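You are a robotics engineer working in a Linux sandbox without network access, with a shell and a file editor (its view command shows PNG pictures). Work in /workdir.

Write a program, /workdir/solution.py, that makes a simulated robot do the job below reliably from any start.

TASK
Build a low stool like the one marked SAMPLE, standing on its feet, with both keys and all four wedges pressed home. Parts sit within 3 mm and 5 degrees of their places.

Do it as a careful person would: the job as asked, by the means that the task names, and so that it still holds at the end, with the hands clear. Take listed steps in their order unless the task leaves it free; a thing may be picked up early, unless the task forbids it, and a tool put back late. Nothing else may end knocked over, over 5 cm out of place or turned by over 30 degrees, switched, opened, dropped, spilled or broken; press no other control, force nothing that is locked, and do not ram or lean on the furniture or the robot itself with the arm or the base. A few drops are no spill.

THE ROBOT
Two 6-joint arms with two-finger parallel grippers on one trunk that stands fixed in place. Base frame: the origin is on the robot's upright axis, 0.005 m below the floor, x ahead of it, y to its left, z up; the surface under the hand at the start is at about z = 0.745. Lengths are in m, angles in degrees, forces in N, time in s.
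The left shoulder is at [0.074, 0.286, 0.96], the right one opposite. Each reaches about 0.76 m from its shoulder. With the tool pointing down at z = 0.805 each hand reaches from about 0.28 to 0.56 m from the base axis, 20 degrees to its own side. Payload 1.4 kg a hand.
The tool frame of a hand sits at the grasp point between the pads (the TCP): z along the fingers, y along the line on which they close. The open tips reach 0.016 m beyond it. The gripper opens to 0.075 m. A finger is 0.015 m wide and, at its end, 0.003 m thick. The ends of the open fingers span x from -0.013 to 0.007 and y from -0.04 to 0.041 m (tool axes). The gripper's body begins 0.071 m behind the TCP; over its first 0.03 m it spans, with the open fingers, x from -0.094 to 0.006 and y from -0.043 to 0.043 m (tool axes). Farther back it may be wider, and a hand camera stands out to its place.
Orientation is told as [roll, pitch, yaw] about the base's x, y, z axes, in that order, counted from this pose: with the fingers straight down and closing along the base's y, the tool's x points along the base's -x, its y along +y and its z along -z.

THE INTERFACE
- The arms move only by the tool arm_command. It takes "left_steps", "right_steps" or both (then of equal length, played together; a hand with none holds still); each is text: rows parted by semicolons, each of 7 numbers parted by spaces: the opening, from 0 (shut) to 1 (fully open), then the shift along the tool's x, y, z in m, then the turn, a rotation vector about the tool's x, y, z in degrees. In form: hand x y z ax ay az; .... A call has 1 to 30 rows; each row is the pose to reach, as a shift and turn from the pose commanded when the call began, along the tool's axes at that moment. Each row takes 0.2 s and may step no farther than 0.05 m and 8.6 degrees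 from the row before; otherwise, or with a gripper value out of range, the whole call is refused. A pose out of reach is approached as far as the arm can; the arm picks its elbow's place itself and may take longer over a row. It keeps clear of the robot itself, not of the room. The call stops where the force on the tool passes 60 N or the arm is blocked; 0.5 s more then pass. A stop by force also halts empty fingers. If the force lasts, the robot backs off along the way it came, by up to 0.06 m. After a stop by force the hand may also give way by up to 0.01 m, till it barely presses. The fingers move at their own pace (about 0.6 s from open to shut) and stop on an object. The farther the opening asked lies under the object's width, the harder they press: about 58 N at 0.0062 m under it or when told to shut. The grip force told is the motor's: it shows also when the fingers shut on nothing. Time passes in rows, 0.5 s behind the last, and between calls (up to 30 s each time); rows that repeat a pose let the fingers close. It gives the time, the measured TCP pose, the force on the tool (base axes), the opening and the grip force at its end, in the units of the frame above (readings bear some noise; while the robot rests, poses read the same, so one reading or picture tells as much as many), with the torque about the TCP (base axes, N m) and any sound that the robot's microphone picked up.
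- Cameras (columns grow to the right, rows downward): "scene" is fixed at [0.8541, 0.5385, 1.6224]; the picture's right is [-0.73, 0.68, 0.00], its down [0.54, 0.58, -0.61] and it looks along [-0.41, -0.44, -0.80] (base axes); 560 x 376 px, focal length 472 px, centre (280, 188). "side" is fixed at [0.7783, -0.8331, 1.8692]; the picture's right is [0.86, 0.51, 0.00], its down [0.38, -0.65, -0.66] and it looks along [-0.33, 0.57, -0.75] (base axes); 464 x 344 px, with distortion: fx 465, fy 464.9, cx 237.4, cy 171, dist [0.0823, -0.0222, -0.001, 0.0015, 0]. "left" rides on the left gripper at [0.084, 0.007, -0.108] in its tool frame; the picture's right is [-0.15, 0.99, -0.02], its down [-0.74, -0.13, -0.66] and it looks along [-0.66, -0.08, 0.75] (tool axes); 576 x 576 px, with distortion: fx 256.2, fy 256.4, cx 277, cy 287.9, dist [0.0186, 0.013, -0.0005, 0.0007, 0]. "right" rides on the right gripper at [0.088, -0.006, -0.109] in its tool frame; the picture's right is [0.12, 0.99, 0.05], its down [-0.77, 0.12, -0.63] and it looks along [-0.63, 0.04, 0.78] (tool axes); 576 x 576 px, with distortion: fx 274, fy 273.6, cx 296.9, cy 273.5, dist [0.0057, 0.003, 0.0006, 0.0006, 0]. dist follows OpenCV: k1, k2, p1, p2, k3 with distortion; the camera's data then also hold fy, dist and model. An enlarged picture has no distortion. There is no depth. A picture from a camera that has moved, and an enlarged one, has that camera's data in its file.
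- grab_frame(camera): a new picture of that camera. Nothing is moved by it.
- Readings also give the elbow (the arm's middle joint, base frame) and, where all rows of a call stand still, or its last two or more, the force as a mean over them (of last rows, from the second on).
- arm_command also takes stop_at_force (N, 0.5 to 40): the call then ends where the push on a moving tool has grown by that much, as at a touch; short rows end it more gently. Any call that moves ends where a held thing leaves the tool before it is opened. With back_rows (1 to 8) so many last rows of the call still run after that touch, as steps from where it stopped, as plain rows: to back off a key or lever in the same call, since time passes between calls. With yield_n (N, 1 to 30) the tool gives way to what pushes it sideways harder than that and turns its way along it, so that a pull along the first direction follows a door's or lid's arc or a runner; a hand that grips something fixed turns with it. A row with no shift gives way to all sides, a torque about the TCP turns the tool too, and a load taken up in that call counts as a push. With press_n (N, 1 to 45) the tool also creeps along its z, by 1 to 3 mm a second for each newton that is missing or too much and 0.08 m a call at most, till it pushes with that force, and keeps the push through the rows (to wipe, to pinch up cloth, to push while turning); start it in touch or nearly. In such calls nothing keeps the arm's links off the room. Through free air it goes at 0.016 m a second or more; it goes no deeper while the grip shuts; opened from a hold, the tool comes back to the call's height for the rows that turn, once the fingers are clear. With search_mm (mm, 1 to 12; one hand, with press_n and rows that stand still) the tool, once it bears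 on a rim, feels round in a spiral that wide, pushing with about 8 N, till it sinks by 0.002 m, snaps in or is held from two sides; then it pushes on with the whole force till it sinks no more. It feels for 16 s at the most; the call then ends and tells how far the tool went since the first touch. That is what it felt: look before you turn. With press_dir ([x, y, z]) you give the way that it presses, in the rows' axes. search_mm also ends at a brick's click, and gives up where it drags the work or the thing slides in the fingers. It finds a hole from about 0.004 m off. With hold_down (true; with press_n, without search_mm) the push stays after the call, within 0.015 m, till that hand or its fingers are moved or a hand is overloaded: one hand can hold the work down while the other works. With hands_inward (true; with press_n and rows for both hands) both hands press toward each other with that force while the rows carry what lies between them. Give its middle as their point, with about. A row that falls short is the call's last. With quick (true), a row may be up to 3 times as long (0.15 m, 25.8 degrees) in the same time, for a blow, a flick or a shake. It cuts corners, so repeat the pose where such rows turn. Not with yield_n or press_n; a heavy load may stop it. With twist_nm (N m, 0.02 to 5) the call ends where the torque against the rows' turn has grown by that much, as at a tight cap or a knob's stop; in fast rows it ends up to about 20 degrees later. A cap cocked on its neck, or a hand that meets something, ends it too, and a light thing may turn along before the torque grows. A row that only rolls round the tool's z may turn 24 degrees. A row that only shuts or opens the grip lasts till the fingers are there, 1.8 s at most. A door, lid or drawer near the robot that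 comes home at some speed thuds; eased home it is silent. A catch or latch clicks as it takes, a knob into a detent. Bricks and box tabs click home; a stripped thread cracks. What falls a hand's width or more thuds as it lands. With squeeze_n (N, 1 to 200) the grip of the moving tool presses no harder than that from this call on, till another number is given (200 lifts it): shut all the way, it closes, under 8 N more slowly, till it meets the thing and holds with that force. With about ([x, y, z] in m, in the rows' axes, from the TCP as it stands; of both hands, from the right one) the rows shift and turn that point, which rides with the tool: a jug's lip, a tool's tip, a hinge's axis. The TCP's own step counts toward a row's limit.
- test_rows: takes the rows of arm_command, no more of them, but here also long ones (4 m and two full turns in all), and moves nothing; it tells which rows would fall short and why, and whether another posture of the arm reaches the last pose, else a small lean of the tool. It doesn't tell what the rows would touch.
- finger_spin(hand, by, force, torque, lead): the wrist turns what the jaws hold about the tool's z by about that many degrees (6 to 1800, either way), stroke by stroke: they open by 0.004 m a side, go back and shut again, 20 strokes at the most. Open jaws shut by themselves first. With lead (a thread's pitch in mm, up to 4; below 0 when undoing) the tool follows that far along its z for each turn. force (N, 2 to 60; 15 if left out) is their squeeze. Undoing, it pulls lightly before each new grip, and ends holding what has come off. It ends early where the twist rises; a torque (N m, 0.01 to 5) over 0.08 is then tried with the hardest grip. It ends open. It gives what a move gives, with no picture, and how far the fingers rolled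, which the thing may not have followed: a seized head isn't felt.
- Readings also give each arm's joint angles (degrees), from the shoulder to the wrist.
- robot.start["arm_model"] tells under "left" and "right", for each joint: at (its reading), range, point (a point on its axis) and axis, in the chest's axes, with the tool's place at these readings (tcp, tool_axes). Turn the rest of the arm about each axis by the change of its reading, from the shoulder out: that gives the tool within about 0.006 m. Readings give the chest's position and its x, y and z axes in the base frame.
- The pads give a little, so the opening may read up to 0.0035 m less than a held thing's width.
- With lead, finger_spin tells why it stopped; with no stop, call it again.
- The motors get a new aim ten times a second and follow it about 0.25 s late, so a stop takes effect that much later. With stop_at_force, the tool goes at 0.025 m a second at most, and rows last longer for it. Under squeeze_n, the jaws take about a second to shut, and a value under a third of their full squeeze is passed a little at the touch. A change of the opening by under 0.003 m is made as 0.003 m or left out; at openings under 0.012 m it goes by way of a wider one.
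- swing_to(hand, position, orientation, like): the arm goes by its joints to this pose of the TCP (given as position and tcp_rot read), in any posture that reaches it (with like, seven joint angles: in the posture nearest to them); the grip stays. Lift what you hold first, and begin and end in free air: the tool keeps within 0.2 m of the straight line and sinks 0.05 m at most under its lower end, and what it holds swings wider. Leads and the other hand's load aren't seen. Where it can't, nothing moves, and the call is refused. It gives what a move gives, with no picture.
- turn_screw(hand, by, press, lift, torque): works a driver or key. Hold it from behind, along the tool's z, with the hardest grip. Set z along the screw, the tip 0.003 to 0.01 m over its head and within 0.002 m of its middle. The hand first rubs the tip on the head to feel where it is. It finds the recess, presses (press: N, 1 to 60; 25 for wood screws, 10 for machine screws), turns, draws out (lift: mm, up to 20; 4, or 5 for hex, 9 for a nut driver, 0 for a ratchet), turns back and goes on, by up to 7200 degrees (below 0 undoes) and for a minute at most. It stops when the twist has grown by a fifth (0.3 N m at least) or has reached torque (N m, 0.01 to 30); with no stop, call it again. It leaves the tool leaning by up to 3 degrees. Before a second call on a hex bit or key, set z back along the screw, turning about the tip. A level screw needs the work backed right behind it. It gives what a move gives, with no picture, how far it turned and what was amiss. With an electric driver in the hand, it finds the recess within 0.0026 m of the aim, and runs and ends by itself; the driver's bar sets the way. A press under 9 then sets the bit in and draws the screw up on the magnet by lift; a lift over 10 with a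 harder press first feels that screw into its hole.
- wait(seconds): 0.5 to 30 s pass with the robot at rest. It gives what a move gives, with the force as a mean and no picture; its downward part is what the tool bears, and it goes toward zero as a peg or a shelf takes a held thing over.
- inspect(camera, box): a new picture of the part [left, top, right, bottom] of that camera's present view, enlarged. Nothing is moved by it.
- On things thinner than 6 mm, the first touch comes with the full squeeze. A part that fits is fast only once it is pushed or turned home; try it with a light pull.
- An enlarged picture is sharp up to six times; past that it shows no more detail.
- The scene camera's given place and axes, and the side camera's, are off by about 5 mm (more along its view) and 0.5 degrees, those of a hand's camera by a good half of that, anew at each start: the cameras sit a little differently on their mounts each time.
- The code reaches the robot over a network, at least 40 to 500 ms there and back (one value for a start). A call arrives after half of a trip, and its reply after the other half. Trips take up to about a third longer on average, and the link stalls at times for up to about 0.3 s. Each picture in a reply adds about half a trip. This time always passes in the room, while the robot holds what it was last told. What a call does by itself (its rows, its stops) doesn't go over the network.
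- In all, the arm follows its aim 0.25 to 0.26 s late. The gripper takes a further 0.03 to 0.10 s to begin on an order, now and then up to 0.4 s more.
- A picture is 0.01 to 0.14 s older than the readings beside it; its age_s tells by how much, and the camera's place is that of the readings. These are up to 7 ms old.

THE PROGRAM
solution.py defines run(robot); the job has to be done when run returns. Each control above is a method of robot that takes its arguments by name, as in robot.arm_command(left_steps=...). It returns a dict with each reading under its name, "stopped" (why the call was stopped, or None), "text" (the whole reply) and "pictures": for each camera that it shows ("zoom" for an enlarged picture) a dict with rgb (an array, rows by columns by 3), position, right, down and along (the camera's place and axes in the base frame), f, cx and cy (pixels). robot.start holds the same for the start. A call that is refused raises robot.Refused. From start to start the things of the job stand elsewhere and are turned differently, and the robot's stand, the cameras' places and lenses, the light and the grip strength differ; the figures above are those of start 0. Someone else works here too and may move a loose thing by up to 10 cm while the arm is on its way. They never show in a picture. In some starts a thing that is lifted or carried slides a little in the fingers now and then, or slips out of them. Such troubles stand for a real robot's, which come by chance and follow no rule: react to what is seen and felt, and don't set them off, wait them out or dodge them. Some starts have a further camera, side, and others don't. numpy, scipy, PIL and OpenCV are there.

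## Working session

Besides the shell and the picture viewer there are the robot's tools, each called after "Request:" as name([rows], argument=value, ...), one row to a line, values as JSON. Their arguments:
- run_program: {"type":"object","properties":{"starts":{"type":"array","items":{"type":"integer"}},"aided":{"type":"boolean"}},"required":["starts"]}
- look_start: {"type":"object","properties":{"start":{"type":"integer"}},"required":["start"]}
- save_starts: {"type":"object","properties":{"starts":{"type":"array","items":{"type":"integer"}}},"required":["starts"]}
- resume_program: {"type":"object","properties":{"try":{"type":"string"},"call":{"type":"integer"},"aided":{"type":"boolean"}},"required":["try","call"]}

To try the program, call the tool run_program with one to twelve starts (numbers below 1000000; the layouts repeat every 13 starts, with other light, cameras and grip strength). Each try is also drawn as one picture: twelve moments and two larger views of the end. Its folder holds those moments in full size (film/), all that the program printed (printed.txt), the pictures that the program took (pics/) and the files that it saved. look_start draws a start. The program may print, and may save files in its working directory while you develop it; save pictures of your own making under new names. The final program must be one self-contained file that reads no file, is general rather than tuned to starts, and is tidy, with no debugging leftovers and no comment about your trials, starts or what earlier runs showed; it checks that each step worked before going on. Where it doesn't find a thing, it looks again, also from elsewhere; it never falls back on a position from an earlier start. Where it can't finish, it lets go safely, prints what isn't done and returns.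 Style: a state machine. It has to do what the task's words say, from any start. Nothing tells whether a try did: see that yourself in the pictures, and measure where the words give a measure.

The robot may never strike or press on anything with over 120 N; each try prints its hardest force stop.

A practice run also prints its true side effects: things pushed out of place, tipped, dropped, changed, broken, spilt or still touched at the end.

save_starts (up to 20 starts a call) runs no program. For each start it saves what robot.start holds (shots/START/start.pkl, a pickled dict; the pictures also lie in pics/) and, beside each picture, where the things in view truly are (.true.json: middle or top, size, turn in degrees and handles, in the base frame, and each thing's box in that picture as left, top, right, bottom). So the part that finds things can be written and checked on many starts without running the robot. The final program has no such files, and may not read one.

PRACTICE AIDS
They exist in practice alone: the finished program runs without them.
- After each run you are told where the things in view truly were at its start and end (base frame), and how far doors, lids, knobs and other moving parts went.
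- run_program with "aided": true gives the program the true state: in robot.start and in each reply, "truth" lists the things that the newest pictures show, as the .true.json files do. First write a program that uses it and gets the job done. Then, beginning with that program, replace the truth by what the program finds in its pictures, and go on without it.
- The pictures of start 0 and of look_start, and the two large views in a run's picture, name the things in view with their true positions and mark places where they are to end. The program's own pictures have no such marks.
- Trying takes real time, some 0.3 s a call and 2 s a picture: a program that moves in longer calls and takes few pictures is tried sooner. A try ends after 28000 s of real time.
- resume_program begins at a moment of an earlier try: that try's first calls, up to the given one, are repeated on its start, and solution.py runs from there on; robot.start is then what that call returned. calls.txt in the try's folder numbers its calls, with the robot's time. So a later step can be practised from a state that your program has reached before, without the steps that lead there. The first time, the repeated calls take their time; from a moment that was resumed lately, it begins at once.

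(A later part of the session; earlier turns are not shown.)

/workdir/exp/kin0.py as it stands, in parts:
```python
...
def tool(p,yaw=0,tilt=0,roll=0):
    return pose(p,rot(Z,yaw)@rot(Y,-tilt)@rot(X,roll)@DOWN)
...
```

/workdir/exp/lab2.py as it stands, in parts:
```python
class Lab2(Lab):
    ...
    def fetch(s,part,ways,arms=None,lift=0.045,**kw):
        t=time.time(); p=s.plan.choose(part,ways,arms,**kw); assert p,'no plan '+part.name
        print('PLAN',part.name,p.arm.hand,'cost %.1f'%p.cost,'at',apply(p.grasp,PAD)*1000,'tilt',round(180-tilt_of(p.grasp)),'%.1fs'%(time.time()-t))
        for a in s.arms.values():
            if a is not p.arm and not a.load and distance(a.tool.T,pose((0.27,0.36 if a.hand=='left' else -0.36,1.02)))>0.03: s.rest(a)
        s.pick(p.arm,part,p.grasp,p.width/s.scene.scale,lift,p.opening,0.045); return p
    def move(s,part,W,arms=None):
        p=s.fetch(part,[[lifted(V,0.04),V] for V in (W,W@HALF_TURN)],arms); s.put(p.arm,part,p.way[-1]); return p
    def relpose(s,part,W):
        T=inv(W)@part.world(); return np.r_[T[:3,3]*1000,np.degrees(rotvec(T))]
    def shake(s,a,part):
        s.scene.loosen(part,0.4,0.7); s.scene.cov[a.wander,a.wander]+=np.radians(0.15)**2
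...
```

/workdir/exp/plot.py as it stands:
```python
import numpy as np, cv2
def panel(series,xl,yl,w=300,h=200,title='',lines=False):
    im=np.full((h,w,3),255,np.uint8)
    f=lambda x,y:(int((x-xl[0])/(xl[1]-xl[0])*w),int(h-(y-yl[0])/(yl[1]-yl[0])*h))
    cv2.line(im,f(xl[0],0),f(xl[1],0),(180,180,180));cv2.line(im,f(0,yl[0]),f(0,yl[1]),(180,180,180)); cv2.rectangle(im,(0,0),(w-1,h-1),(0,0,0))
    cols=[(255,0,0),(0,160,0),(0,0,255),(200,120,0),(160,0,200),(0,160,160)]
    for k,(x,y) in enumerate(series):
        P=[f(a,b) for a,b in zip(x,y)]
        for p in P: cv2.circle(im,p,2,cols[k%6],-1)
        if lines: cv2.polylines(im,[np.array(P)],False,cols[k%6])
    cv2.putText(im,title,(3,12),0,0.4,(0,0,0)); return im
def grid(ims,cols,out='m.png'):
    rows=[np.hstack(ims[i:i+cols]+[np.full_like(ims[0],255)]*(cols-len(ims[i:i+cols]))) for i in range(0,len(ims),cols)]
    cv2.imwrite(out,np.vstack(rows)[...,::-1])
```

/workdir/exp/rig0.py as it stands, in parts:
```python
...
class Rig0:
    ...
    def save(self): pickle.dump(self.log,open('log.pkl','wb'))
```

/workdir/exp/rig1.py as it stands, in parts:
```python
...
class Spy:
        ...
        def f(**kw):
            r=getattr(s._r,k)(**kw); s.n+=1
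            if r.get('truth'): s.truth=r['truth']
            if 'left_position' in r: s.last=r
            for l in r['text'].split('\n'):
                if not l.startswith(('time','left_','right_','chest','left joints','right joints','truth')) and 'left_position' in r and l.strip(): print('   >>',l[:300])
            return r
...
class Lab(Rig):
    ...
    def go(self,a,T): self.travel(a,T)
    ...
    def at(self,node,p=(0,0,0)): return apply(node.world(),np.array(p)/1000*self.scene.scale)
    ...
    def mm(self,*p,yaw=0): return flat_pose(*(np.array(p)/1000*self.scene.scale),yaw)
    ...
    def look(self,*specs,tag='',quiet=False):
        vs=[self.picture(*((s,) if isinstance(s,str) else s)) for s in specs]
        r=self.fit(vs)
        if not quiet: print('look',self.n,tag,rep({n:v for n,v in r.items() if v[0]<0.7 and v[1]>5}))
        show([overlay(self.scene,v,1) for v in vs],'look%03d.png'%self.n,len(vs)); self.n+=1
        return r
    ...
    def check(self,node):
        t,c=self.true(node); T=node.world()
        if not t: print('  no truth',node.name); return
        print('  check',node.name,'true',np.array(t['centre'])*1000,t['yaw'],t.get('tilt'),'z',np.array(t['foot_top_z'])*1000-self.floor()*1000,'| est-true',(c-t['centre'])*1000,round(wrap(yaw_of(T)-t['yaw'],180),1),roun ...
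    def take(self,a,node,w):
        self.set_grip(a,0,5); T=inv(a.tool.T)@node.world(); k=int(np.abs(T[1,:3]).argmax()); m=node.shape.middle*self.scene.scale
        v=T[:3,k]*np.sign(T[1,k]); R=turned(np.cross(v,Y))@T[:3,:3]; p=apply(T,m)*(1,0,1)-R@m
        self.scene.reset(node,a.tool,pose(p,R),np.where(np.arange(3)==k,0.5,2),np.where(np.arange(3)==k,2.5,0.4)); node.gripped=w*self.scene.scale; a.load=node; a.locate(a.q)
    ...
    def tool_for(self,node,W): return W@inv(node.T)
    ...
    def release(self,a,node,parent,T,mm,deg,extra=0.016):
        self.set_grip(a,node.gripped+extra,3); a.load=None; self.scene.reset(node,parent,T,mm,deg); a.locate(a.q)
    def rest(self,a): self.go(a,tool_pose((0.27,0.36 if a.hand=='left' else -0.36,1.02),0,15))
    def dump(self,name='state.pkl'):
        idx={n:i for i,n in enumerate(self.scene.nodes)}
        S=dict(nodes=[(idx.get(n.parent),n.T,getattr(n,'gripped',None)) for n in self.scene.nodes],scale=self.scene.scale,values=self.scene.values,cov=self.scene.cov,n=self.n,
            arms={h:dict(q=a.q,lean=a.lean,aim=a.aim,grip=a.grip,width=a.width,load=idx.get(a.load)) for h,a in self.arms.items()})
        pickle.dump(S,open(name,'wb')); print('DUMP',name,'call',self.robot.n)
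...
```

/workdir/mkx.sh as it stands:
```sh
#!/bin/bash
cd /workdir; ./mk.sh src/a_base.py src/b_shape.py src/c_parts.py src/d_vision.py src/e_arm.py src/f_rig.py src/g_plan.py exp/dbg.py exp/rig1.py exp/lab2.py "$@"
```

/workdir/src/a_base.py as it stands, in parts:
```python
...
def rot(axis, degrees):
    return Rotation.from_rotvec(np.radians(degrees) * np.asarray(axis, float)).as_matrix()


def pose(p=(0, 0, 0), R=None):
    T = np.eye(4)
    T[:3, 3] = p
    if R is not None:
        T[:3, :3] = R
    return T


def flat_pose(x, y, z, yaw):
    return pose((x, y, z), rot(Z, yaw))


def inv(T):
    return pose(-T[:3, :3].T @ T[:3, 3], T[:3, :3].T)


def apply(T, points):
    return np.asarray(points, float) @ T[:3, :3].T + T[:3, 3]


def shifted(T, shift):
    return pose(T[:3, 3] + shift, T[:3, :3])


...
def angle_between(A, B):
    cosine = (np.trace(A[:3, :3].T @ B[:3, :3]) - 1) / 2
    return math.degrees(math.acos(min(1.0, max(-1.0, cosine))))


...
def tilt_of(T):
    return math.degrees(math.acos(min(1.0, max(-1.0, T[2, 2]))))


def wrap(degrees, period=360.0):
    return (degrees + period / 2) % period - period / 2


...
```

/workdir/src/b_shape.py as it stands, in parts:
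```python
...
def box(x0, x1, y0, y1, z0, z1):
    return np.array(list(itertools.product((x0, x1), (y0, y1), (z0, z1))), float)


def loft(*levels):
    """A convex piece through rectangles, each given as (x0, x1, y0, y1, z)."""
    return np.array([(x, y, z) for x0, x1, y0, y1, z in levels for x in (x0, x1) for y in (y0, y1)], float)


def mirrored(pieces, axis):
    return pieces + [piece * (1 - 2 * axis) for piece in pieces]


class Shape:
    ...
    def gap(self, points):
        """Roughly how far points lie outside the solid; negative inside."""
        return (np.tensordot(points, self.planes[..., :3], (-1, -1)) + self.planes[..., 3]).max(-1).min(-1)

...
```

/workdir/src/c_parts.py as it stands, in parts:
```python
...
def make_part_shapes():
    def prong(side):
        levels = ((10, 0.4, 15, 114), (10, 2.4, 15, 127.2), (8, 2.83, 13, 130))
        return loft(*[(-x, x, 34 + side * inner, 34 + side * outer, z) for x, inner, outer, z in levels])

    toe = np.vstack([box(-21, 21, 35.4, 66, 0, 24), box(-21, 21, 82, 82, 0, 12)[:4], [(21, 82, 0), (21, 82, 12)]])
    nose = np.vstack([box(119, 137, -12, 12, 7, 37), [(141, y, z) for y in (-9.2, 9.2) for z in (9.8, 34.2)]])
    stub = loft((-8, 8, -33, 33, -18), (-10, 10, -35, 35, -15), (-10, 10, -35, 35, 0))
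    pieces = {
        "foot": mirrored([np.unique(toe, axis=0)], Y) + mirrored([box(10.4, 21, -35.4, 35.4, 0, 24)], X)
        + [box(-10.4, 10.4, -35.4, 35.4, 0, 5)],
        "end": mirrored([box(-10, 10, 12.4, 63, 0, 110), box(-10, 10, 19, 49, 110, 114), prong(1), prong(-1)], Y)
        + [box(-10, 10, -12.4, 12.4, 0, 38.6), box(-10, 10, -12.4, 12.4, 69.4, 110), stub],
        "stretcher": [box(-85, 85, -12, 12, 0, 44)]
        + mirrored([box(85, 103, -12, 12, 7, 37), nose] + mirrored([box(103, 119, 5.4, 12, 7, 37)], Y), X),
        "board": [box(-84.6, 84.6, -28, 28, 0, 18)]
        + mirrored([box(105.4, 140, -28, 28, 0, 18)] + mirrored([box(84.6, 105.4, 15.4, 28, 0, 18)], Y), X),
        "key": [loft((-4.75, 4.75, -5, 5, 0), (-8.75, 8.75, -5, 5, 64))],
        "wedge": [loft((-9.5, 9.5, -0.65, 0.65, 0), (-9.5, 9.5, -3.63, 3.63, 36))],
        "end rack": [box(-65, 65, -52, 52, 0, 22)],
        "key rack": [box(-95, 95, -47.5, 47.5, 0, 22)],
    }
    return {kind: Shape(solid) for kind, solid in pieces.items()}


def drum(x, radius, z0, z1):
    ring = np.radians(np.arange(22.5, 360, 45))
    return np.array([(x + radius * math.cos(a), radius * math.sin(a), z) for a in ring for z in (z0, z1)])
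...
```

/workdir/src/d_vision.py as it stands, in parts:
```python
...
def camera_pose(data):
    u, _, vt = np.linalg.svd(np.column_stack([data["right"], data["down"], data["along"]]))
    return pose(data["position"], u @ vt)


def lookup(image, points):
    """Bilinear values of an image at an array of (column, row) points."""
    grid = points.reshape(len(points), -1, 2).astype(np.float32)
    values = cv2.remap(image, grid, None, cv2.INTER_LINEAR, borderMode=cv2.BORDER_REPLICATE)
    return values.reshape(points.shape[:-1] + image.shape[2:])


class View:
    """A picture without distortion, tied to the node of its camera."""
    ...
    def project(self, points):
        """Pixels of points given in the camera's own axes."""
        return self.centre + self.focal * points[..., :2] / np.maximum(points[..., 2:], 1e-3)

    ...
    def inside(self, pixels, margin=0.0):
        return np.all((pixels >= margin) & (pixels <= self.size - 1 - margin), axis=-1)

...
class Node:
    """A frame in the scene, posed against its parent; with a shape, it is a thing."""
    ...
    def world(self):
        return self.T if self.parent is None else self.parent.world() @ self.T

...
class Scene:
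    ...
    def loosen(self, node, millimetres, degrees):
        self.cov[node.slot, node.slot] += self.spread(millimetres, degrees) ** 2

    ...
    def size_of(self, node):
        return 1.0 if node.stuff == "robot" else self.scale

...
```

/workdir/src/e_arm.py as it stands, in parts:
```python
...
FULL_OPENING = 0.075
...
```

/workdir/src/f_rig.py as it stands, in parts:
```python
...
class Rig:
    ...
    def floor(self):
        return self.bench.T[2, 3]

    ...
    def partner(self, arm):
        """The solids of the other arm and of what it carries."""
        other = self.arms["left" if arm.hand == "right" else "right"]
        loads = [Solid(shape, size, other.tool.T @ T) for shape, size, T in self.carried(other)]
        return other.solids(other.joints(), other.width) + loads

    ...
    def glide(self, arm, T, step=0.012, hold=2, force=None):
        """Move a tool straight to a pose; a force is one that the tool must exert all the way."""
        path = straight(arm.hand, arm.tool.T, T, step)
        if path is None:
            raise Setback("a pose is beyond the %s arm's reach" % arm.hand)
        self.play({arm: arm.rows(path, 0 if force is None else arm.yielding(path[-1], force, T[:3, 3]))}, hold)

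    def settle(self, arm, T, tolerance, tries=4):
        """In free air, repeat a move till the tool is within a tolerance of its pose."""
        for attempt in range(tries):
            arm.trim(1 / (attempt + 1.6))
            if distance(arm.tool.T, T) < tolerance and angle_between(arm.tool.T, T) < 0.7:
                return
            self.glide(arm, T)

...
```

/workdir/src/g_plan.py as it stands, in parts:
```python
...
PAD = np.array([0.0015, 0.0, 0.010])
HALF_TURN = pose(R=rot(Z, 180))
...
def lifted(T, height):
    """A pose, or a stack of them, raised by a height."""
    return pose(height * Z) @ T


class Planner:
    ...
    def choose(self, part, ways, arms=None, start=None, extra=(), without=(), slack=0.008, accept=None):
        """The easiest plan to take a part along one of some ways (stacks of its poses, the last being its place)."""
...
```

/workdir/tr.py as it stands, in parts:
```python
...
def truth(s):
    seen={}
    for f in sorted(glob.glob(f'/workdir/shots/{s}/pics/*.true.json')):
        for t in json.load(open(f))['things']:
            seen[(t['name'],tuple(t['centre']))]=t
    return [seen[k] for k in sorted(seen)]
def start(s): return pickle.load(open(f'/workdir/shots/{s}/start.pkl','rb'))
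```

```bash
cd /workdir && cat > exp/e13.py <<'E'
def run(robot):
    g=Lab2(robot); L,R=g.arms['left'],g.arms['right']; P=g.parts; z0=g.floor(); sc=g.scene
    g.rest(R); g.rest(L); g.look('left','scene'); g.look('right')
    S=flat_pose(0.41,-0.03,z0,-85)
    fA,fB=sorted(P['foot'],key=lambda n:-n.T[1,3]); eA,eB=P['end']; st=P['stretcher'][0]
    g.move(fA,S@g.mm(-95,0,0)); g.move(fB,S@g.mm(95+66,0,0))
    def like(T,ref): return T if angle_between(T,ref)<90 else T@HALF_TURN
    def stand(e,f):
        F=g.mm(0,0,24)
        if e is eA: ways=[[lifted(V,0.035),V] for V in (f.world()@F,f.world()@F@HALF_TURN)]
        else: ways=[[lifted(V,0.035),shifted(V,-0.066*S[:3,0]),V] for V in (f.world()@F,f.world()@F@HALF_TURN)]
        p=g.fetch(e,ways,[R],lift=0.045,without=[st] if e is eB else [])
        home=lambda:like(f.world()@F,p.way[-1])
        goal=lambda dz:lifted(g.tool_for(e,home()),dz/1000)
        g.go(R,goal(40)); g.shake(R,e); g.look('right',('scene',g.at(f,(0,0,60)),0.15),tag='over')
        g.glide(R,goal(22)); g.look('right',tag='close'); g.settle(R,goal(21),0.0012); print(g.relpose(e,home()))
        g.glide(R,goal(10),0.003); print(g.relpose(e,home()),R.force)
        g.glide(R,goal(2),0.005); print(g.relpose(e,home()),R.force); sc.loosen(f,(1,1,0),(0,0,1)); g.look('right'); g.check(e); g.check(f)
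        return home
    home=stand(eA,fA)
    g.glide(R,lifted(g.tool_for(eA,home()),-0.001))
    g.release(R,eA,fA,inv(fA.world())@home(),(.3,.3,.1),(.2,1.2,.3)); g.glide(R,lifted(R.tool.T,0.05)); g.rest(R); g.check(eA)
    p=g.plan.choose(eA,[[eA.world()]],[L]); print('hold',p.cost,apply(p.grasp,PAD)*1000,180-tilt_of(p.grasp))
    L.grip=p.opening/FULL_OPENING; g.go(L,lifted(eA.world()@p.grasp,0.05)); g.look('left'); g.glide(L,lifted(eA.world()@p.grasp,0.012)); g.look('left')
    g.glide(L,eA.world()@p.grasp); g.settle(L,eA.world()@p.grasp,0.0015); g.take(L,eA,0.02); sc.loosen(fA,(1,1,0),(0,0,1)); g.look('left',('scene',g.at(eA,(0,0,50)),0.2)); g.check(eA)
    SA=lambda:like(eA.world(),S)
    sh=lambda:SA()@g.mm(95,0,32)
    hs=g.partner(R)
    def acc(arm,G): return abs(apply(G,PAD)[0])>0.06
    ways=[[shifted(V,0.064*S[:3,0]),V] for V in (sh(),sh()@HALF_TURN)]
    p=g.fetch(st,ways,[R],extra=hs,accept=acc)
    home=lambda:like(sh(),p.way[-1])
    goal=lambda dx:g.tool_for(st,shifted(home(),SA()[:3,0]*dx/1000))
    g.go(R,goal(75)); g.shake(R,st); sc.loosen(st,1,2)
    see=lambda tag:(g.look('right','left',('scene',g.at(eA,(0,0,54)),0.3),tag=tag),print('   seen',g.relpose(st,home())),g.check(st))
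    see('before'); g.glide(R,goal(62)); see('close'); g.settle(R,goal(60),0.001); print(g.relpose(st,home()))
    for dx in (50,42,30,15,3,-3):
        g.glide(R,goal(dx*sc.scale),0.003); print(dx,g.relpose(st,home()),R.force,L.force); g.shake(R,st); g.shake(L,eA); see('in'); g.check(eA)
    g.glide(R,goal(0),0.003)
    g.release(R,st,eA,inv(eA.world())@home(),(1,.4,.4),(0.5,2,1.5)); g.glide(R,lifted(R.tool.T,0.06)); g.shake(L,eA); see('released'); g.check(eA)
    print([t for t in g.robot.truth if t['name']=='stool stretcher'])
    g.dump()
E
./mkx.sh exp/e13.py
```

```text
(no output)
```

Request:
run_program(starts=[1], aided=true)

```text
start 1: the program crashed; ended at 18 s after 12 calls; force stops 0; side effects: none; picture: runs/019_start1/film.png
truly, at the start (base frame, m): stool stretcher middle [0.504, -0.264, 0.759], turned -7.0 degrees; stool end middle [0.541, -0.368, 0.812], turned -95.0 degrees; stool foot middle [0.591, -0.017, 0.75], turned 129.0 degrees; seat board middle [0.538, 0.144, 0.747], turned 3.0 degrees; tusk key middle [0.407, -0.385, 0.772], turned -95.0 degrees; stool end middle [0.534, -0.443, 0.812], turned -95.0 degrees; stool foot middle [0.631, 0.421, 0.75], turned 98.0 degrees; seat board middle [0.588, 0.245, 0.747], turned 165.0 degrees; tusk key middle [0.402, -0.441, 0.772], turned -95.0 degrees; tenon wedge middle [0.36, -0.336, 0.763], turned -95.0 degrees; tenon wedge middle [0.356, -0.381, 0.763], turned -95.0 degrees; tenon wedge middle [0.351, -0.426, 0.763], turned -95.0 degrees; tenon wedge middle [0.347, -0.471, 0.763], turned -95.0 degrees
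truly, at the end (base frame, m): stool stretcher middle [0.504, -0.264, 0.759], turned -7.0 degrees; stool end middle [0.541, -0.368, 0.812], turned -95.0 degrees; stool foot middle [0.591, -0.017, 0.75], turned 129.0 degrees; seat board middle [0.538, 0.144, 0.747], turned 3.0 degrees; tusk key middle [0.407, -0.385, 0.772], turned -95.0 degrees; stool end middle [0.534, -0.443, 0.812], turned -95.0 degrees; stool foot middle [0.634, 0.417, 0.75], turned 98.0 degrees; seat board middle [0.588, 0.245, 0.747], turned 165.0 degrees; tusk key middle [0.402, -0.441, 0.772], turned -95.0 degrees; tenon wedge middle [0.36, -0.336, 0.763], turned -95.0 degrees; tenon wedge middle [0.356, -0.381, 0.763], turned -95.0 degrees; tenon wedge middle [0.351, -0.426, 0.763], turned -95.0 degrees; tenon wedge middle [0.347, -0.471, 0.763], turned -95.0 degrees
look 0  
look 1  
PLAN foot1 left cost 1.6 at [ 0.  -0.  10.5] tilt 32 0.0s
look 2 pick 
look 3 pick2 
  width 0.0389
   >> stopped in row 6 (left hand): the held thing left the tool; the commanded pose is now the measured one
Traceback (most recent call last):
  File "solution.py", line 1297, in run
    g.move(fA,S@g.mm(-95,0,0)); g.move(fB,S@g.mm(95+66,0,0))
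    ~~~~~~^^^^^^^^^^^^^^^^^^^^
  File "solution.py", line 1274, in move
    p=s.fetch(part,[[lifted(V,0.04),V] for V in (W,W@HALF_TURN)],arms); s.put(p.arm,part,p.way[-1]); return p
  File "solution.py", line 1272, in fetch
    s.pick(p.arm,part,p.grasp,p.width/s.scene.scale,lift,p.opening,0.045); return p
    ~~~~~~^^^^^^^^^^^^^^^^^^^^^^^^^^^^^^^^^^^^^^^^^^^^^^^^^^^^^^^^^^^^^^^
  File "solution.py", line 1241, in pick
    self.glide(a,shifted(T,(0,0,lift)),0.012,3); self.look(a.hand,tag='lifted'); self.check(node); a.trim(.7)
    ~~~~~~~~~~^^^^^^^^^^^^^^^^^^^^^^^^^^^^^^^^^
  File "solution.py", line 1049, in glide
    self.play({arm: arm.rows(path, 0 if force is None else arm.yielding(path[-1], force, T[:3, 3]))}, hold)
    ~~~~~~~~~^^^^^^^^^^^^^^^^^^^^^^^^^^^^^^^^^^^^^^^^^^^^^^^^^^^^^^^^^^^^^^^^^^^^^^^^^^^^^^^^^^^^^^^^^^^^^^
  File "solution.py", line 1033, in play
    raise Setback("the arm was stopped: %s" % reply["stopped"])
<run_path>.Setback: the arm was stopped: stopped in row 6 (left hand): the held thing left the tool; the commanded pose is now the measured one
```

```bash
cd /workdir && cat runs/019*/calls.txt | cut -c1-260; python3 -c "
from PIL import Image
import numpy as np
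a=[np.array(Image.open('runs/019_start1/look%03d.png'%i)) for i in (2,3)]
Image.fromarray(np.hstack(a)).save('m.png')"
```

```text
1 3.1 s arm_command
2 6.1 s arm_command
3 6.2 s grab_frame
4 6.3 s grab_frame
5 7.1 s grab_frame
6 11.1 s arm_command
7 11.1 s grab_frame
8 12.8 s arm_command
9 12.9 s grab_frame
10 14.6 s arm_command
11 16.6 s arm_command
12 18.1 s arm_command
```

View /workdir/m.png

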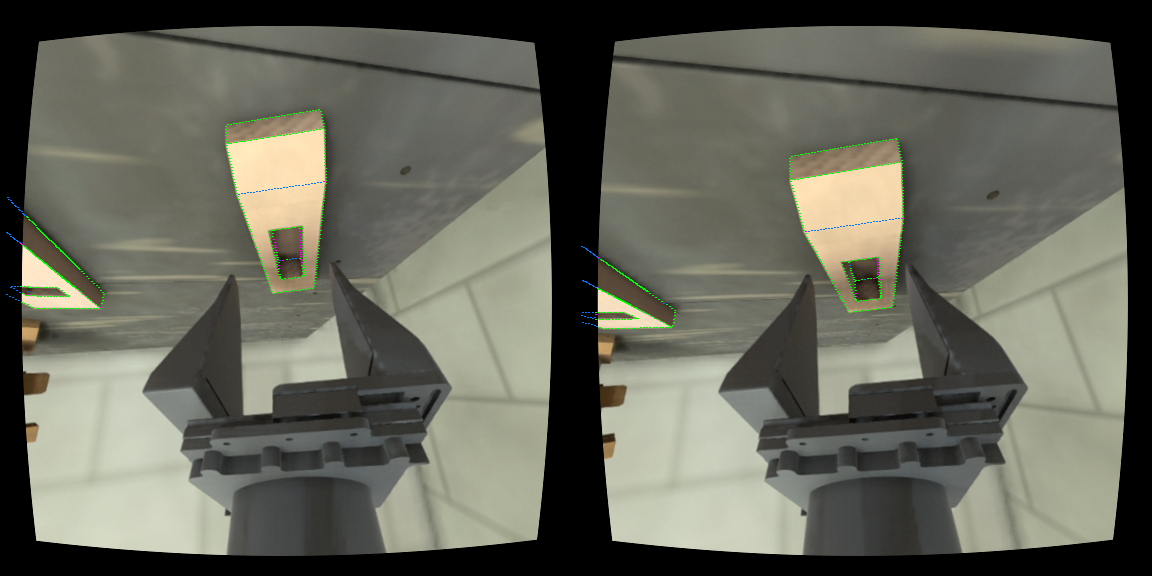

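View /workdir/runs/019_start1/film.png

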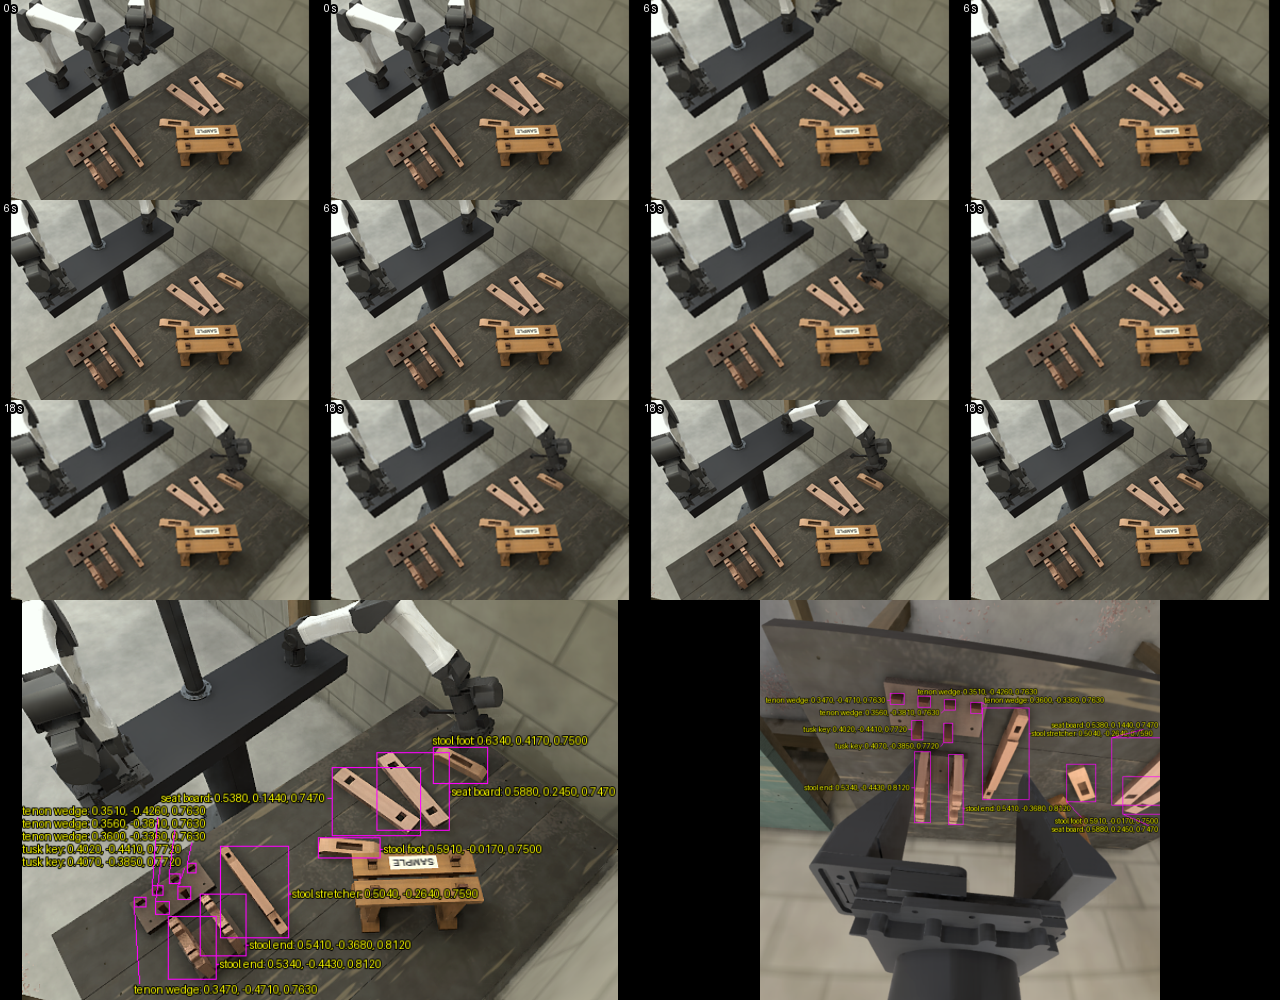

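```bash
cd /workdir && cat > t15.py <<'E'
for f in 'src/a_base.py src/b_shape.py src/c_parts.py src/d_vision.py src/e_arm.py exp/plot.py'.split(): exec(open(f).read())
from tr import *
ims=[]
for s in range(0,33):
    T=truth(s); S=start(s); z0=T[0]['foot_top_z'][0]
    line=str(s)
    for name in ('scene','side'):
        if name not in S['pictures']: continue
        cam=Node('c',None,camera_pose(S['pictures'][name])); V=View(S['pictures'][name],cam)
        u,v=np.meshgrid(np.arange(0.35,0.8,0.01),np.arange(-0.4,0.6,0.01)); px=V.project(apply(inv(cam.T),np.dstack([u,v,0*u+0.74]))).reshape(-1,2); px=px[V.inside(px)]
        w=lookup(V.wood,px[:,None])[:,0]; b=np.percentile(w,35)
        tops=[]
        for t in T:
            if t['name'] in('seat board','stool stretcher'):
                p=V.project(apply(inv(cam.T),[t['centre'][:2]+[t['foot_top_z'][1]]])); tops.append(float(lookup(V.wood,p[:,None])[0,0]-b))
        line+='  %s bench %.2f pct %s tops %s'%(name,b,np.round(np.percentile(w,[5,60,70,80,90,97])-b,2),np.round(tops,2))
        if name=='scene' and s<12 : ims.append(cv2.resize(np.dstack([np.clip((V.wood-b)*128+60,0,255).astype(np.uint8)]*3),(480,322)))
    print(line)
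grid(ims,3)
E
python3 t15.py
```

```text
0  scene bench 2.69 pct [-0.16  0.09  0.19  0.61  0.96  1.16] tops [0.91 1.04 0.99]  side bench 2.89 pct [-0.09  0.07  0.19  0.67  0.95  1.12] tops [0.95 1.12 1.08]
1  scene bench 2.91 pct [-0.08  0.06  0.15  0.6   0.92  1.1 ] tops [0.96 0.92 1.01]  side bench 2.95 pct [-0.11  0.12  0.44  0.77  0.92  1.  ] tops [0.95 0.9  1.03]
2  scene bench 2.94 pct [-0.12  0.06  0.14  0.4   0.77  0.92] tops [0.86 0.86 1.06]  side bench 2.99 pct [-0.14  0.07  0.15  0.44  0.89  1.  ] tops [0.93 0.95 1.05]
3  scene bench 3.04 pct [-0.15  0.13  0.42  0.74  0.87  0.99] tops [0.82 0.86 0.98]  side bench 2.72 pct [-0.24  0.08  0.21  0.48  0.67  0.75] tops [0.67 0.72 0.77]
4  scene bench 2.74 pct [-0.13  0.08  0.28  0.65  0.85  1.04] tops [0.88 0.89 1.14]  side bench 2.99 pct [-0.12  0.13  0.43  0.72  0.89  1.04] tops [0.95 0.97 0.88]
5  scene bench 2.88 pct [-0.08  0.08  0.26  0.77  0.94  1.13] tops [0.83 0.86 1.07]  side bench 3.02 pct [-0.13  0.07  0.16  0.56  0.88  1.28] tops [0.88 0.86 0.9 ]
6  scene bench 2.77 pct [-0.15  0.09  0.34  0.59  0.77  0.98] tops [0.69 0.73 0.61]  side bench 2.91 pct [-0.26  0.1   0.34  0.41  0.72  0.95] tops [ 0.78 -0.27  1.  ]
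7  scene bench 3.08 pct [-0.09  0.08  0.21  0.57  0.94  1.17] tops [0.97 0.93 1.  ]  side bench 2.93 pct [-0.11  0.09  0.2   0.53  0.87  1.04] tops [0.9  0.89 1.09]
8  scene bench 3.31 pct [-0.11  0.13  0.32  0.64  0.78  0.92] tops [0.74 0.75 0.85]  side bench 3.30 pct [-0.1   0.11  0.3   0.6   0.79  0.86] tops [0.75 0.81 0.9 ]
9  scene bench 2.91 pct [-0.13  0.07  0.14  0.31  0.69  0.92] tops [0.7  0.71 1.05]  side bench 2.76 pct [-0.12  0.09  0.17  0.37  0.65  0.84] tops [0.66 0.6  0.98]
10  scene bench 3.15 pct [-0.11  0.06  0.18  0.53  0.79  0.98] tops [0.76 0.84 1.09]  side bench 2.92 pct [-0.09  0.06  0.18  0.5   0.73  0.94] tops [0.74 0.8  0.98]
11  scene bench 2.87 pct [-0.12  0.06  0.11  0.26  0.82  0.92] tops [0.83 0.86 0.92]  side bench 2.78 pct [-0.09  0.05  0.09  0.34  0.77  0.91] tops [0.84 0.85 0.94]
12  scene bench 3.01 pct [-0.13  0.09  0.18  0.43  0.88  1.01] tops [0.92 0.92 1.  ]  side bench 3.07 pct [-0.13  0.08  0.16  0.4   0.82  0.93] tops [0.94 0.89 0.93]
13  scene bench 3.08 pct [-0.15  0.09  0.16  0.6   0.97  1.21] tops [0.92 1.06 0.87]  side bench 2.79 pct [-0.09  0.09  0.17  0.62  0.87  1.07] tops [0.86 0.99 0.91]
14  scene bench 2.66 pct [-0.12  0.08  0.21  0.47  0.87  1.08] tops [0.83 0.84 1.08]  side bench 2.70 pct [-0.07  0.1   0.23  0.52  0.82  1.01] tops [0.81 0.82 1.07]
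15  scene bench 2.85 pct [-0.11  0.07  0.13  0.29  0.63  0.83] tops [0.79 0.8  0.98]  side bench 2.68 pct [-0.13  0.05  0.1   0.21  0.61  0.84] tops [0.74 0.78 0.93]
16  scene bench 2.89 pct [-0.16  0.06  0.18  0.69  0.86  0.98] tops [0.85 0.87 1.09]  side bench 3.06 pct [-0.13  0.09  0.31  0.72  0.92  1.08] tops [0.93 0.93 1.22]
17  scene bench 3.01 pct [-0.14  0.14  0.33  0.66  0.91  1.01] tops [0.8  0.9  1.18]  side bench 2.76 pct [-0.13  0.11  0.23  0.54  0.8   0.94] tops [0.74 0.79 0.9 ]
18  scene bench 2.83 pct [-0.14  0.06  0.11  0.38  0.76  0.89] tops [0.72 0.81 0.19]  side bench 2.98 pct [-0.1   0.09  0.21  0.57  0.78  0.89] tops [0.81 0.83 0.75]
19  scene bench 3.00 pct [-0.11  0.09  0.14  0.6   0.92  1.21] tops [0.81 0.85 0.94]  side bench 2.95 pct [-0.15  0.11  0.25  0.73  0.95  1.21] tops [0.81 0.78 0.89]
20  scene bench 3.16 pct [-0.11  0.09  0.23  0.56  0.76  1.06] tops [0.7  0.75 1.02]  side bench 2.73 pct [-0.15  0.1   0.25  0.55  0.71  0.97] tops [0.68 0.67 0.94]
21  scene bench 2.93 pct [-0.1   0.06  0.16  0.37  0.63  0.73] tops [0.67 0.71 0.68]  side bench 2.97 pct [-0.14  0.08  0.14  0.31  0.54  0.67] tops [0.65 0.66 0.56]
22  scene bench 3.02 pct [-0.11  0.09  0.22  0.57  0.81  1.  ] tops [0.8  0.83 1.08]  side bench 2.83 pct [-0.13  0.06  0.15  0.48  0.86  1.02] tops [0.87 0.89 1.15]
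23  scene bench 3.07 pct [-0.09  0.08  0.26  0.59  0.84  0.95] tops [0.79 0.83 0.83]  side bench 2.96 pct [-0.11  0.08  0.22  0.59  0.85  1.09] tops [0.78 0.85 0.89]
24  scene bench 2.98 pct [-0.1   0.06  0.09  0.3   0.8   1.09] tops [0.85 0.83 1.15]  side bench 3.01 pct [-0.13  0.06  0.12  0.24  0.78  1.02] tops [0.8  0.78 1.07]
25  scene bench 3.01 pct [-0.19  0.09  0.21  0.44  0.68  0.9 ] tops [0.66 0.68 0.1 ]  side bench 2.91 pct [-0.1   0.09  0.21  0.49  0.72  0.96] tops [0.7  0.72 1.05]
26  scene bench 3.06 pct [-0.12  0.1   0.34  0.7   0.9   1.05] tops [0.9  0.88 0.85]  side bench 2.71 pct [-0.21  0.11  0.27  0.42  0.76  0.92] tops [-0.19  0.91  0.85]
27  scene bench 3.22 pct [-0.1   0.11  0.29  0.65  0.9   1.11] tops [0.72 0.72 1.08]  side bench 3.11 pct [-0.12  0.08  0.16  0.5   0.8   1.02] tops [0.71 0.7  0.87]
28  scene bench 3.02 pct [-0.13  0.08  0.17  0.47  0.83  1.02] tops [0.41 0.35 0.48]  side bench 2.96 pct [-0.11  0.05  0.11  0.27  0.65  0.8 ] tops [0.68 0.66 0.91]
29  scene bench 2.63 pct [-0.11  0.19  0.63  0.79  1.07  1.28] tops [0.78 0.8  1.15]  side bench 2.71 pct [-0.11  0.06  0.2   0.74  0.97  1.36] tops [0.85 0.86 1.26]
30  scene bench 3.15 pct [-0.16  0.1   0.22  0.39  0.54  0.71] tops [0.69 0.69 0.84]  side bench 3.07 pct [-0.18  0.07  0.16  0.36  0.57  0.79] tops [0.69 0.7  0.95]
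31  scene bench 2.71 pct [-0.09  0.09  0.26  0.67  0.81  1.04] tops [0.76 0.83 0.83]  side bench 2.84 pct [-0.11  0.06  0.13  0.42  0.82  1.17] tops [0.82 0.85 0.91]
32  scene bench 2.89 pct [-0.13  0.1   0.25  0.8   1.    1.32] tops [0.83 0.86 0.88]  side bench 2.89 pct [-0.12  0.23  0.43  0.75  1.    1.27] tops [0.76 0.8  0.55]
```

View /workdir/m.png

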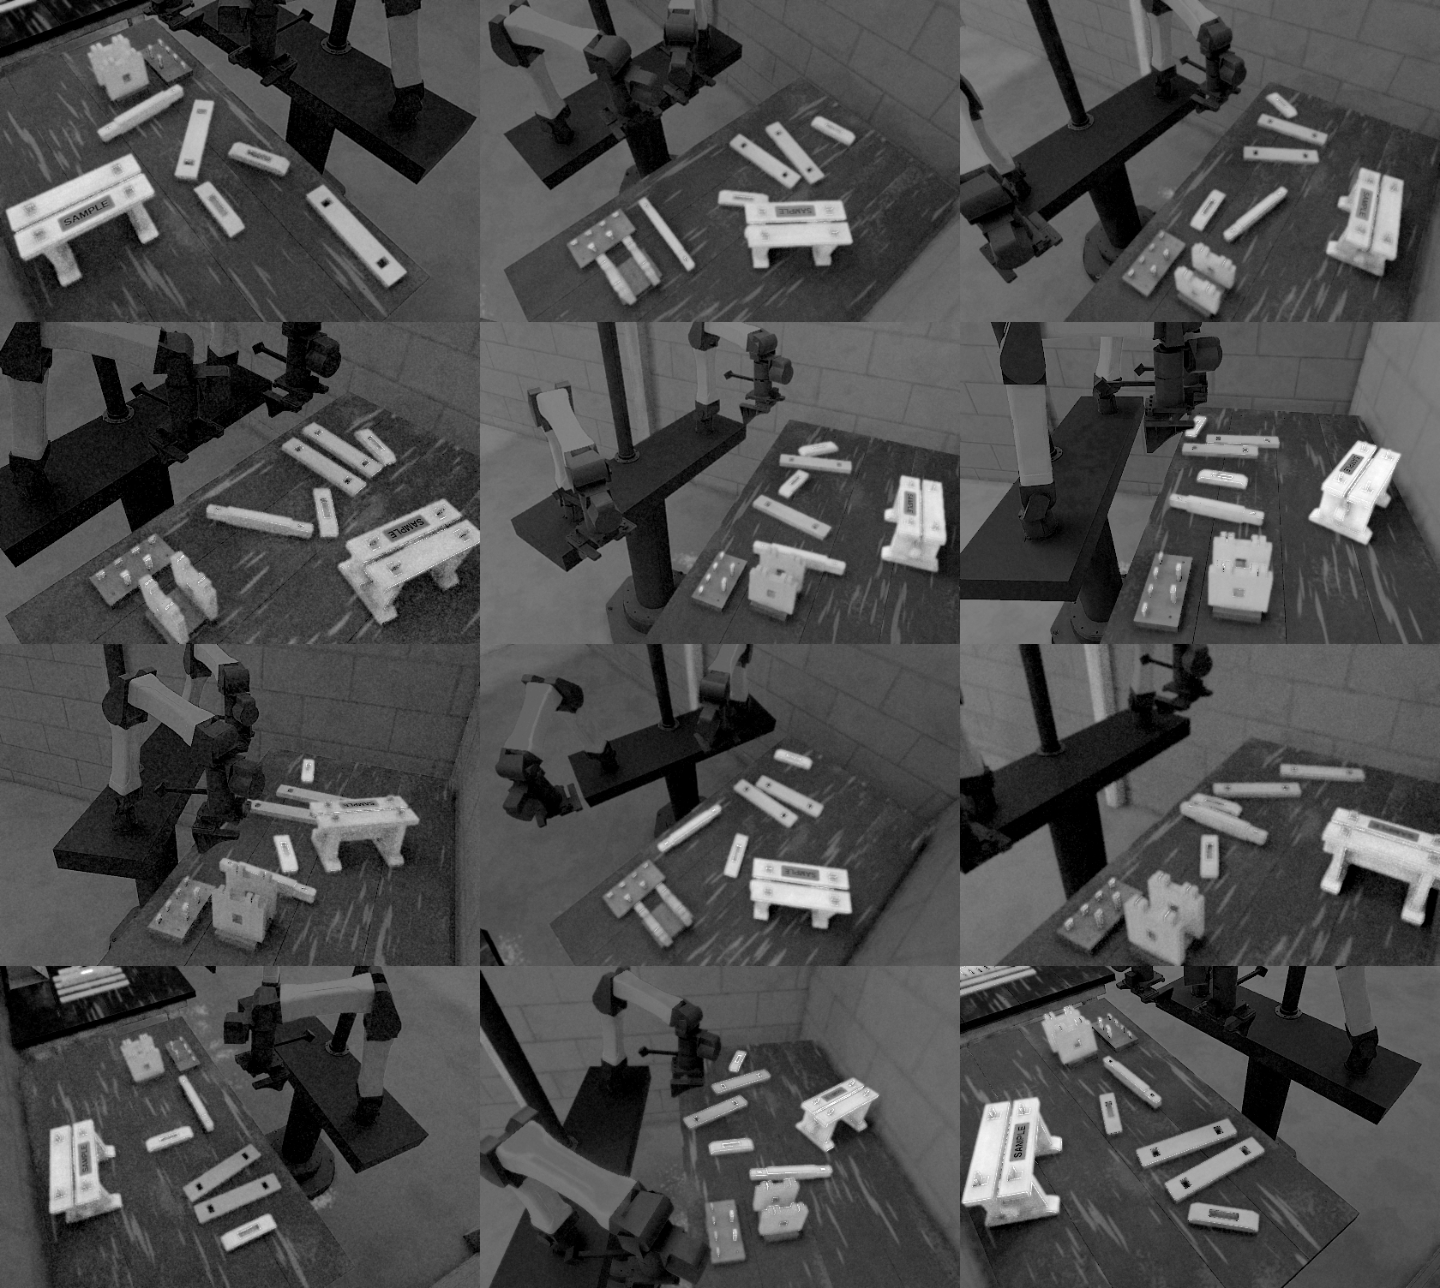

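```bash
cd /workdir && python3 - <<'E'
s=open('src/c_parts.py').read()
s=s.replace('''        "key rack": [box(-95, 95, -47.5, 47.5, 0, 22)],
    }
''','''        "key rack": [box(-95, 95, -47.5, 47.5, 0, 22)],
    }
    trestle = [np.vstack(mirrored([toe], Y)) + (95, 0, 0), box(85, 105, -63, 63, 24, 134), box(105, 141, -12, 12, 63, 93),
               loft((105, 114.5, -5, 5, 57), (105, 122.5, -5, 5, 121))]
    seat = [box(-140, 140, 6, 62, 134, 152)] + mirrored([box(85, 105, 19, 49, 152, 154), box(85.5, 104.5, 31, 37, 154, 172)], X)
    pieces["sample"] = mirrored(trestle, X) + mirrored(seat, Y) + [box(-85, 85, -12, 12, 56, 100)]
''')
open('src/c_parts.py','w').write(s)
E
cat > src/g_find.py <<'E'


# ----------------------------------------------------------------------------
# Finding things
# ----------------------------------------------------------------------------

# Where the racks hold their parts, in millimetres from the rack's middle on the bench.
RACKED = {"end rack": [("end", (x, 0, 22)) for x in (-40, 40)],
          "key rack": [("key", (x, 27.5, 4)) for x in (-25, 35)] + [("wedge", (x, -27.5, 8)) for x in (-72, -24, 24, 72)]}
KEY_RACK_PLACE = (15.5, -164, 0)
LOOSE = ("board", "board", "stretcher", "foot", "foot")
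# The ways in which a part may lie, upright first.
RESTS = {"foot": [np.eye(3), rot(Y, 90), rot(Y, 180)], "board": [np.eye(3)], "stretcher": [np.eye(3), rot(X, 90)],
         "end": [rot(Y, 90)], "key": [rot(X, 90), rot(Y, 93.6)], "wedge": [rot(X, 94.7)]}
WORK_AREA = np.array([(0.15, -0.8), (1.15, 0.9)])
ON_BENCH = (8, 8, 0.01), (0.01, 0.01, 4)

Outline = collections.namedtuple("Outline", "T inner ring")


def scattered(points, count):
    """Some of the points, as far apart as they come."""
    chosen, gaps = [0], np.full(len(points), np.inf)
    while len(chosen) < min(count, len(points)):
        gaps = np.minimum(gaps, np.linalg.norm(points - points[chosen[-1]], axis=1))
        chosen.append(int(gaps.argmax()))
    return points[chosen]


def make_outline(shape, scale, rest):
    """How a shape lies over the origin, with points within it and pairs of points of which one is seen beside it."""
    corners = shape.corners @ rest.T * scale
    low, high = corners.min(0), corners.max(0)
    T = pose(-np.r_[(low + high)[:2] / 2, low[2]], rest)
    points = np.random.default_rng(0).uniform(shape.low, shape.high, (6000, 3))
    inner = apply(T, scattered(points[shape.gap(points) < -min(0.003, shape.radius / 20)], 60) * scale)
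    x, y = (high - low)[:2] / 2 + min(0.008, shape.radius / 5)
    border = np.vstack([np.linspace(a, b, 40) for a, b in itertools.pairwise([(x, y), (-x, y), (-x, -y), (x, -y), (x, y)])])
    ring = scattered(border, 32)
    return Outline(T, inner, np.array([np.column_stack([ring, np.full(len(ring), z)]) for z in (0, (high - low)[2])]))


class Finder:
    """Finds things by their outline in wood colour, then tests each find by its edges."""

    def __init__(self, rig):
        self.rig, self.scene = rig, rig.scene

    def timber(self, view):
        """A picture that is 1 on wood, -1 off it and 0 where a known thing is in the way."""
        known = np.zeros(view.rgb.shape[:2], np.uint8)
        back = inv(view.camera.world())
        for node in self.scene.nodes:
            for piece in node.shape.pieces if node.shape else ():
                points = apply(back @ node.world(), piece * self.scene.size_of(node))
                if points[:, 2].min() > 0.02:
                    cv2.fillConvexPoly(known, cv2.convexHull(view.project(points).round().astype(np.int32)), 1)
        known = cv2.dilate(known, np.ones((3, 3), np.uint8)) | (view.rgb.max(2) == 0)
        bench = view.project(apply(back, self._grid(WORK_AREA, 0.01)))
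        column, row = bench[view.inside(bench)].astype(int).T
        levels = view.wood[row, column][known[row, column] == 0]
        level = np.percentile(levels, 35) if len(levels) else np.inf
        result = np.clip((cv2.GaussianBlur(view.wood, (0, 0), 1.0) - level - 0.42) / 0.2, -1, 1) * (1 - known)
        result[[0, -1], :] = result[:, [0, -1]] = 0
        return result.astype(np.float32)

    def _grid(self, area, step):
        x, y = np.meshgrid(*(np.arange(low, high, step) for low, high in area.T))
        return np.column_stack([x.ravel(), y.ravel(), np.full(x.size, self.rig.floor())])

    def guesses(self, view, timber, outline, area, turn=180):
        """The likeliest poses on the bench for an outline, as (score, pose)."""
        back = inv(view.camera.world()).astype(np.float32)

        def shade(spots, points):
            local = apply(back, spots).astype(np.float32)[:, None] + (points @ back[:3, :3].T).astype(np.float32)
            return lookup(timber, view.project(local))

        def rate(spots, yaw):
            R = rot(Z, yaw)
            inner = shade(spots, outline.inner @ R.T)
            ring = np.minimum(*(shade(spots, level @ R.T) for level in outline.ring))
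            return sum(values.sum(1) / (np.abs(values).sum(1) + 0.25 * values.shape[1]) for values in (inner, -ring)) / 1.6

        step = np.clip(np.ptp(outline.inner[:, :2], axis=0).min() / 3, 0.004, 0.012)
        spots = self._grid(area, step)
        core = outline.inner[np.argsort(np.linalg.norm(outline.inner[:, :2], axis=1))[:30:4]]
        spots = np.vstack([part[shade(part, core).max(1) > 0.5] for part in np.array_split(spots, len(spots) // 30000 + 1)])[:30000]
        if not len(spots):
            return []
        yaws = np.arange(0, turn, np.clip(np.degrees(1.3 * step / np.abs(outline.inner[:, :2]).max()), 4, 12))
        scores = np.array([rate(spots, yaw) for yaw in yaws])
        found = []
        while len(found) < 3 and scores.max() > 0.3:
            turn_index, spot = np.unravel_index(scores.argmax(), scores.shape)
            found.append((scores.max(), flat_pose(*spots[spot] - self.rig.floor() * Z, yaws[turn_index]) @ outline.T))
            near = np.linalg.norm(spots - spots[spot], axis=1) < 3.5 * step
            scores[np.ix_(np.abs(wrap(yaws - yaws[turn_index], turn)) < 20, near)] = -1
        return found
E
echo
```

```text
(no output)
```

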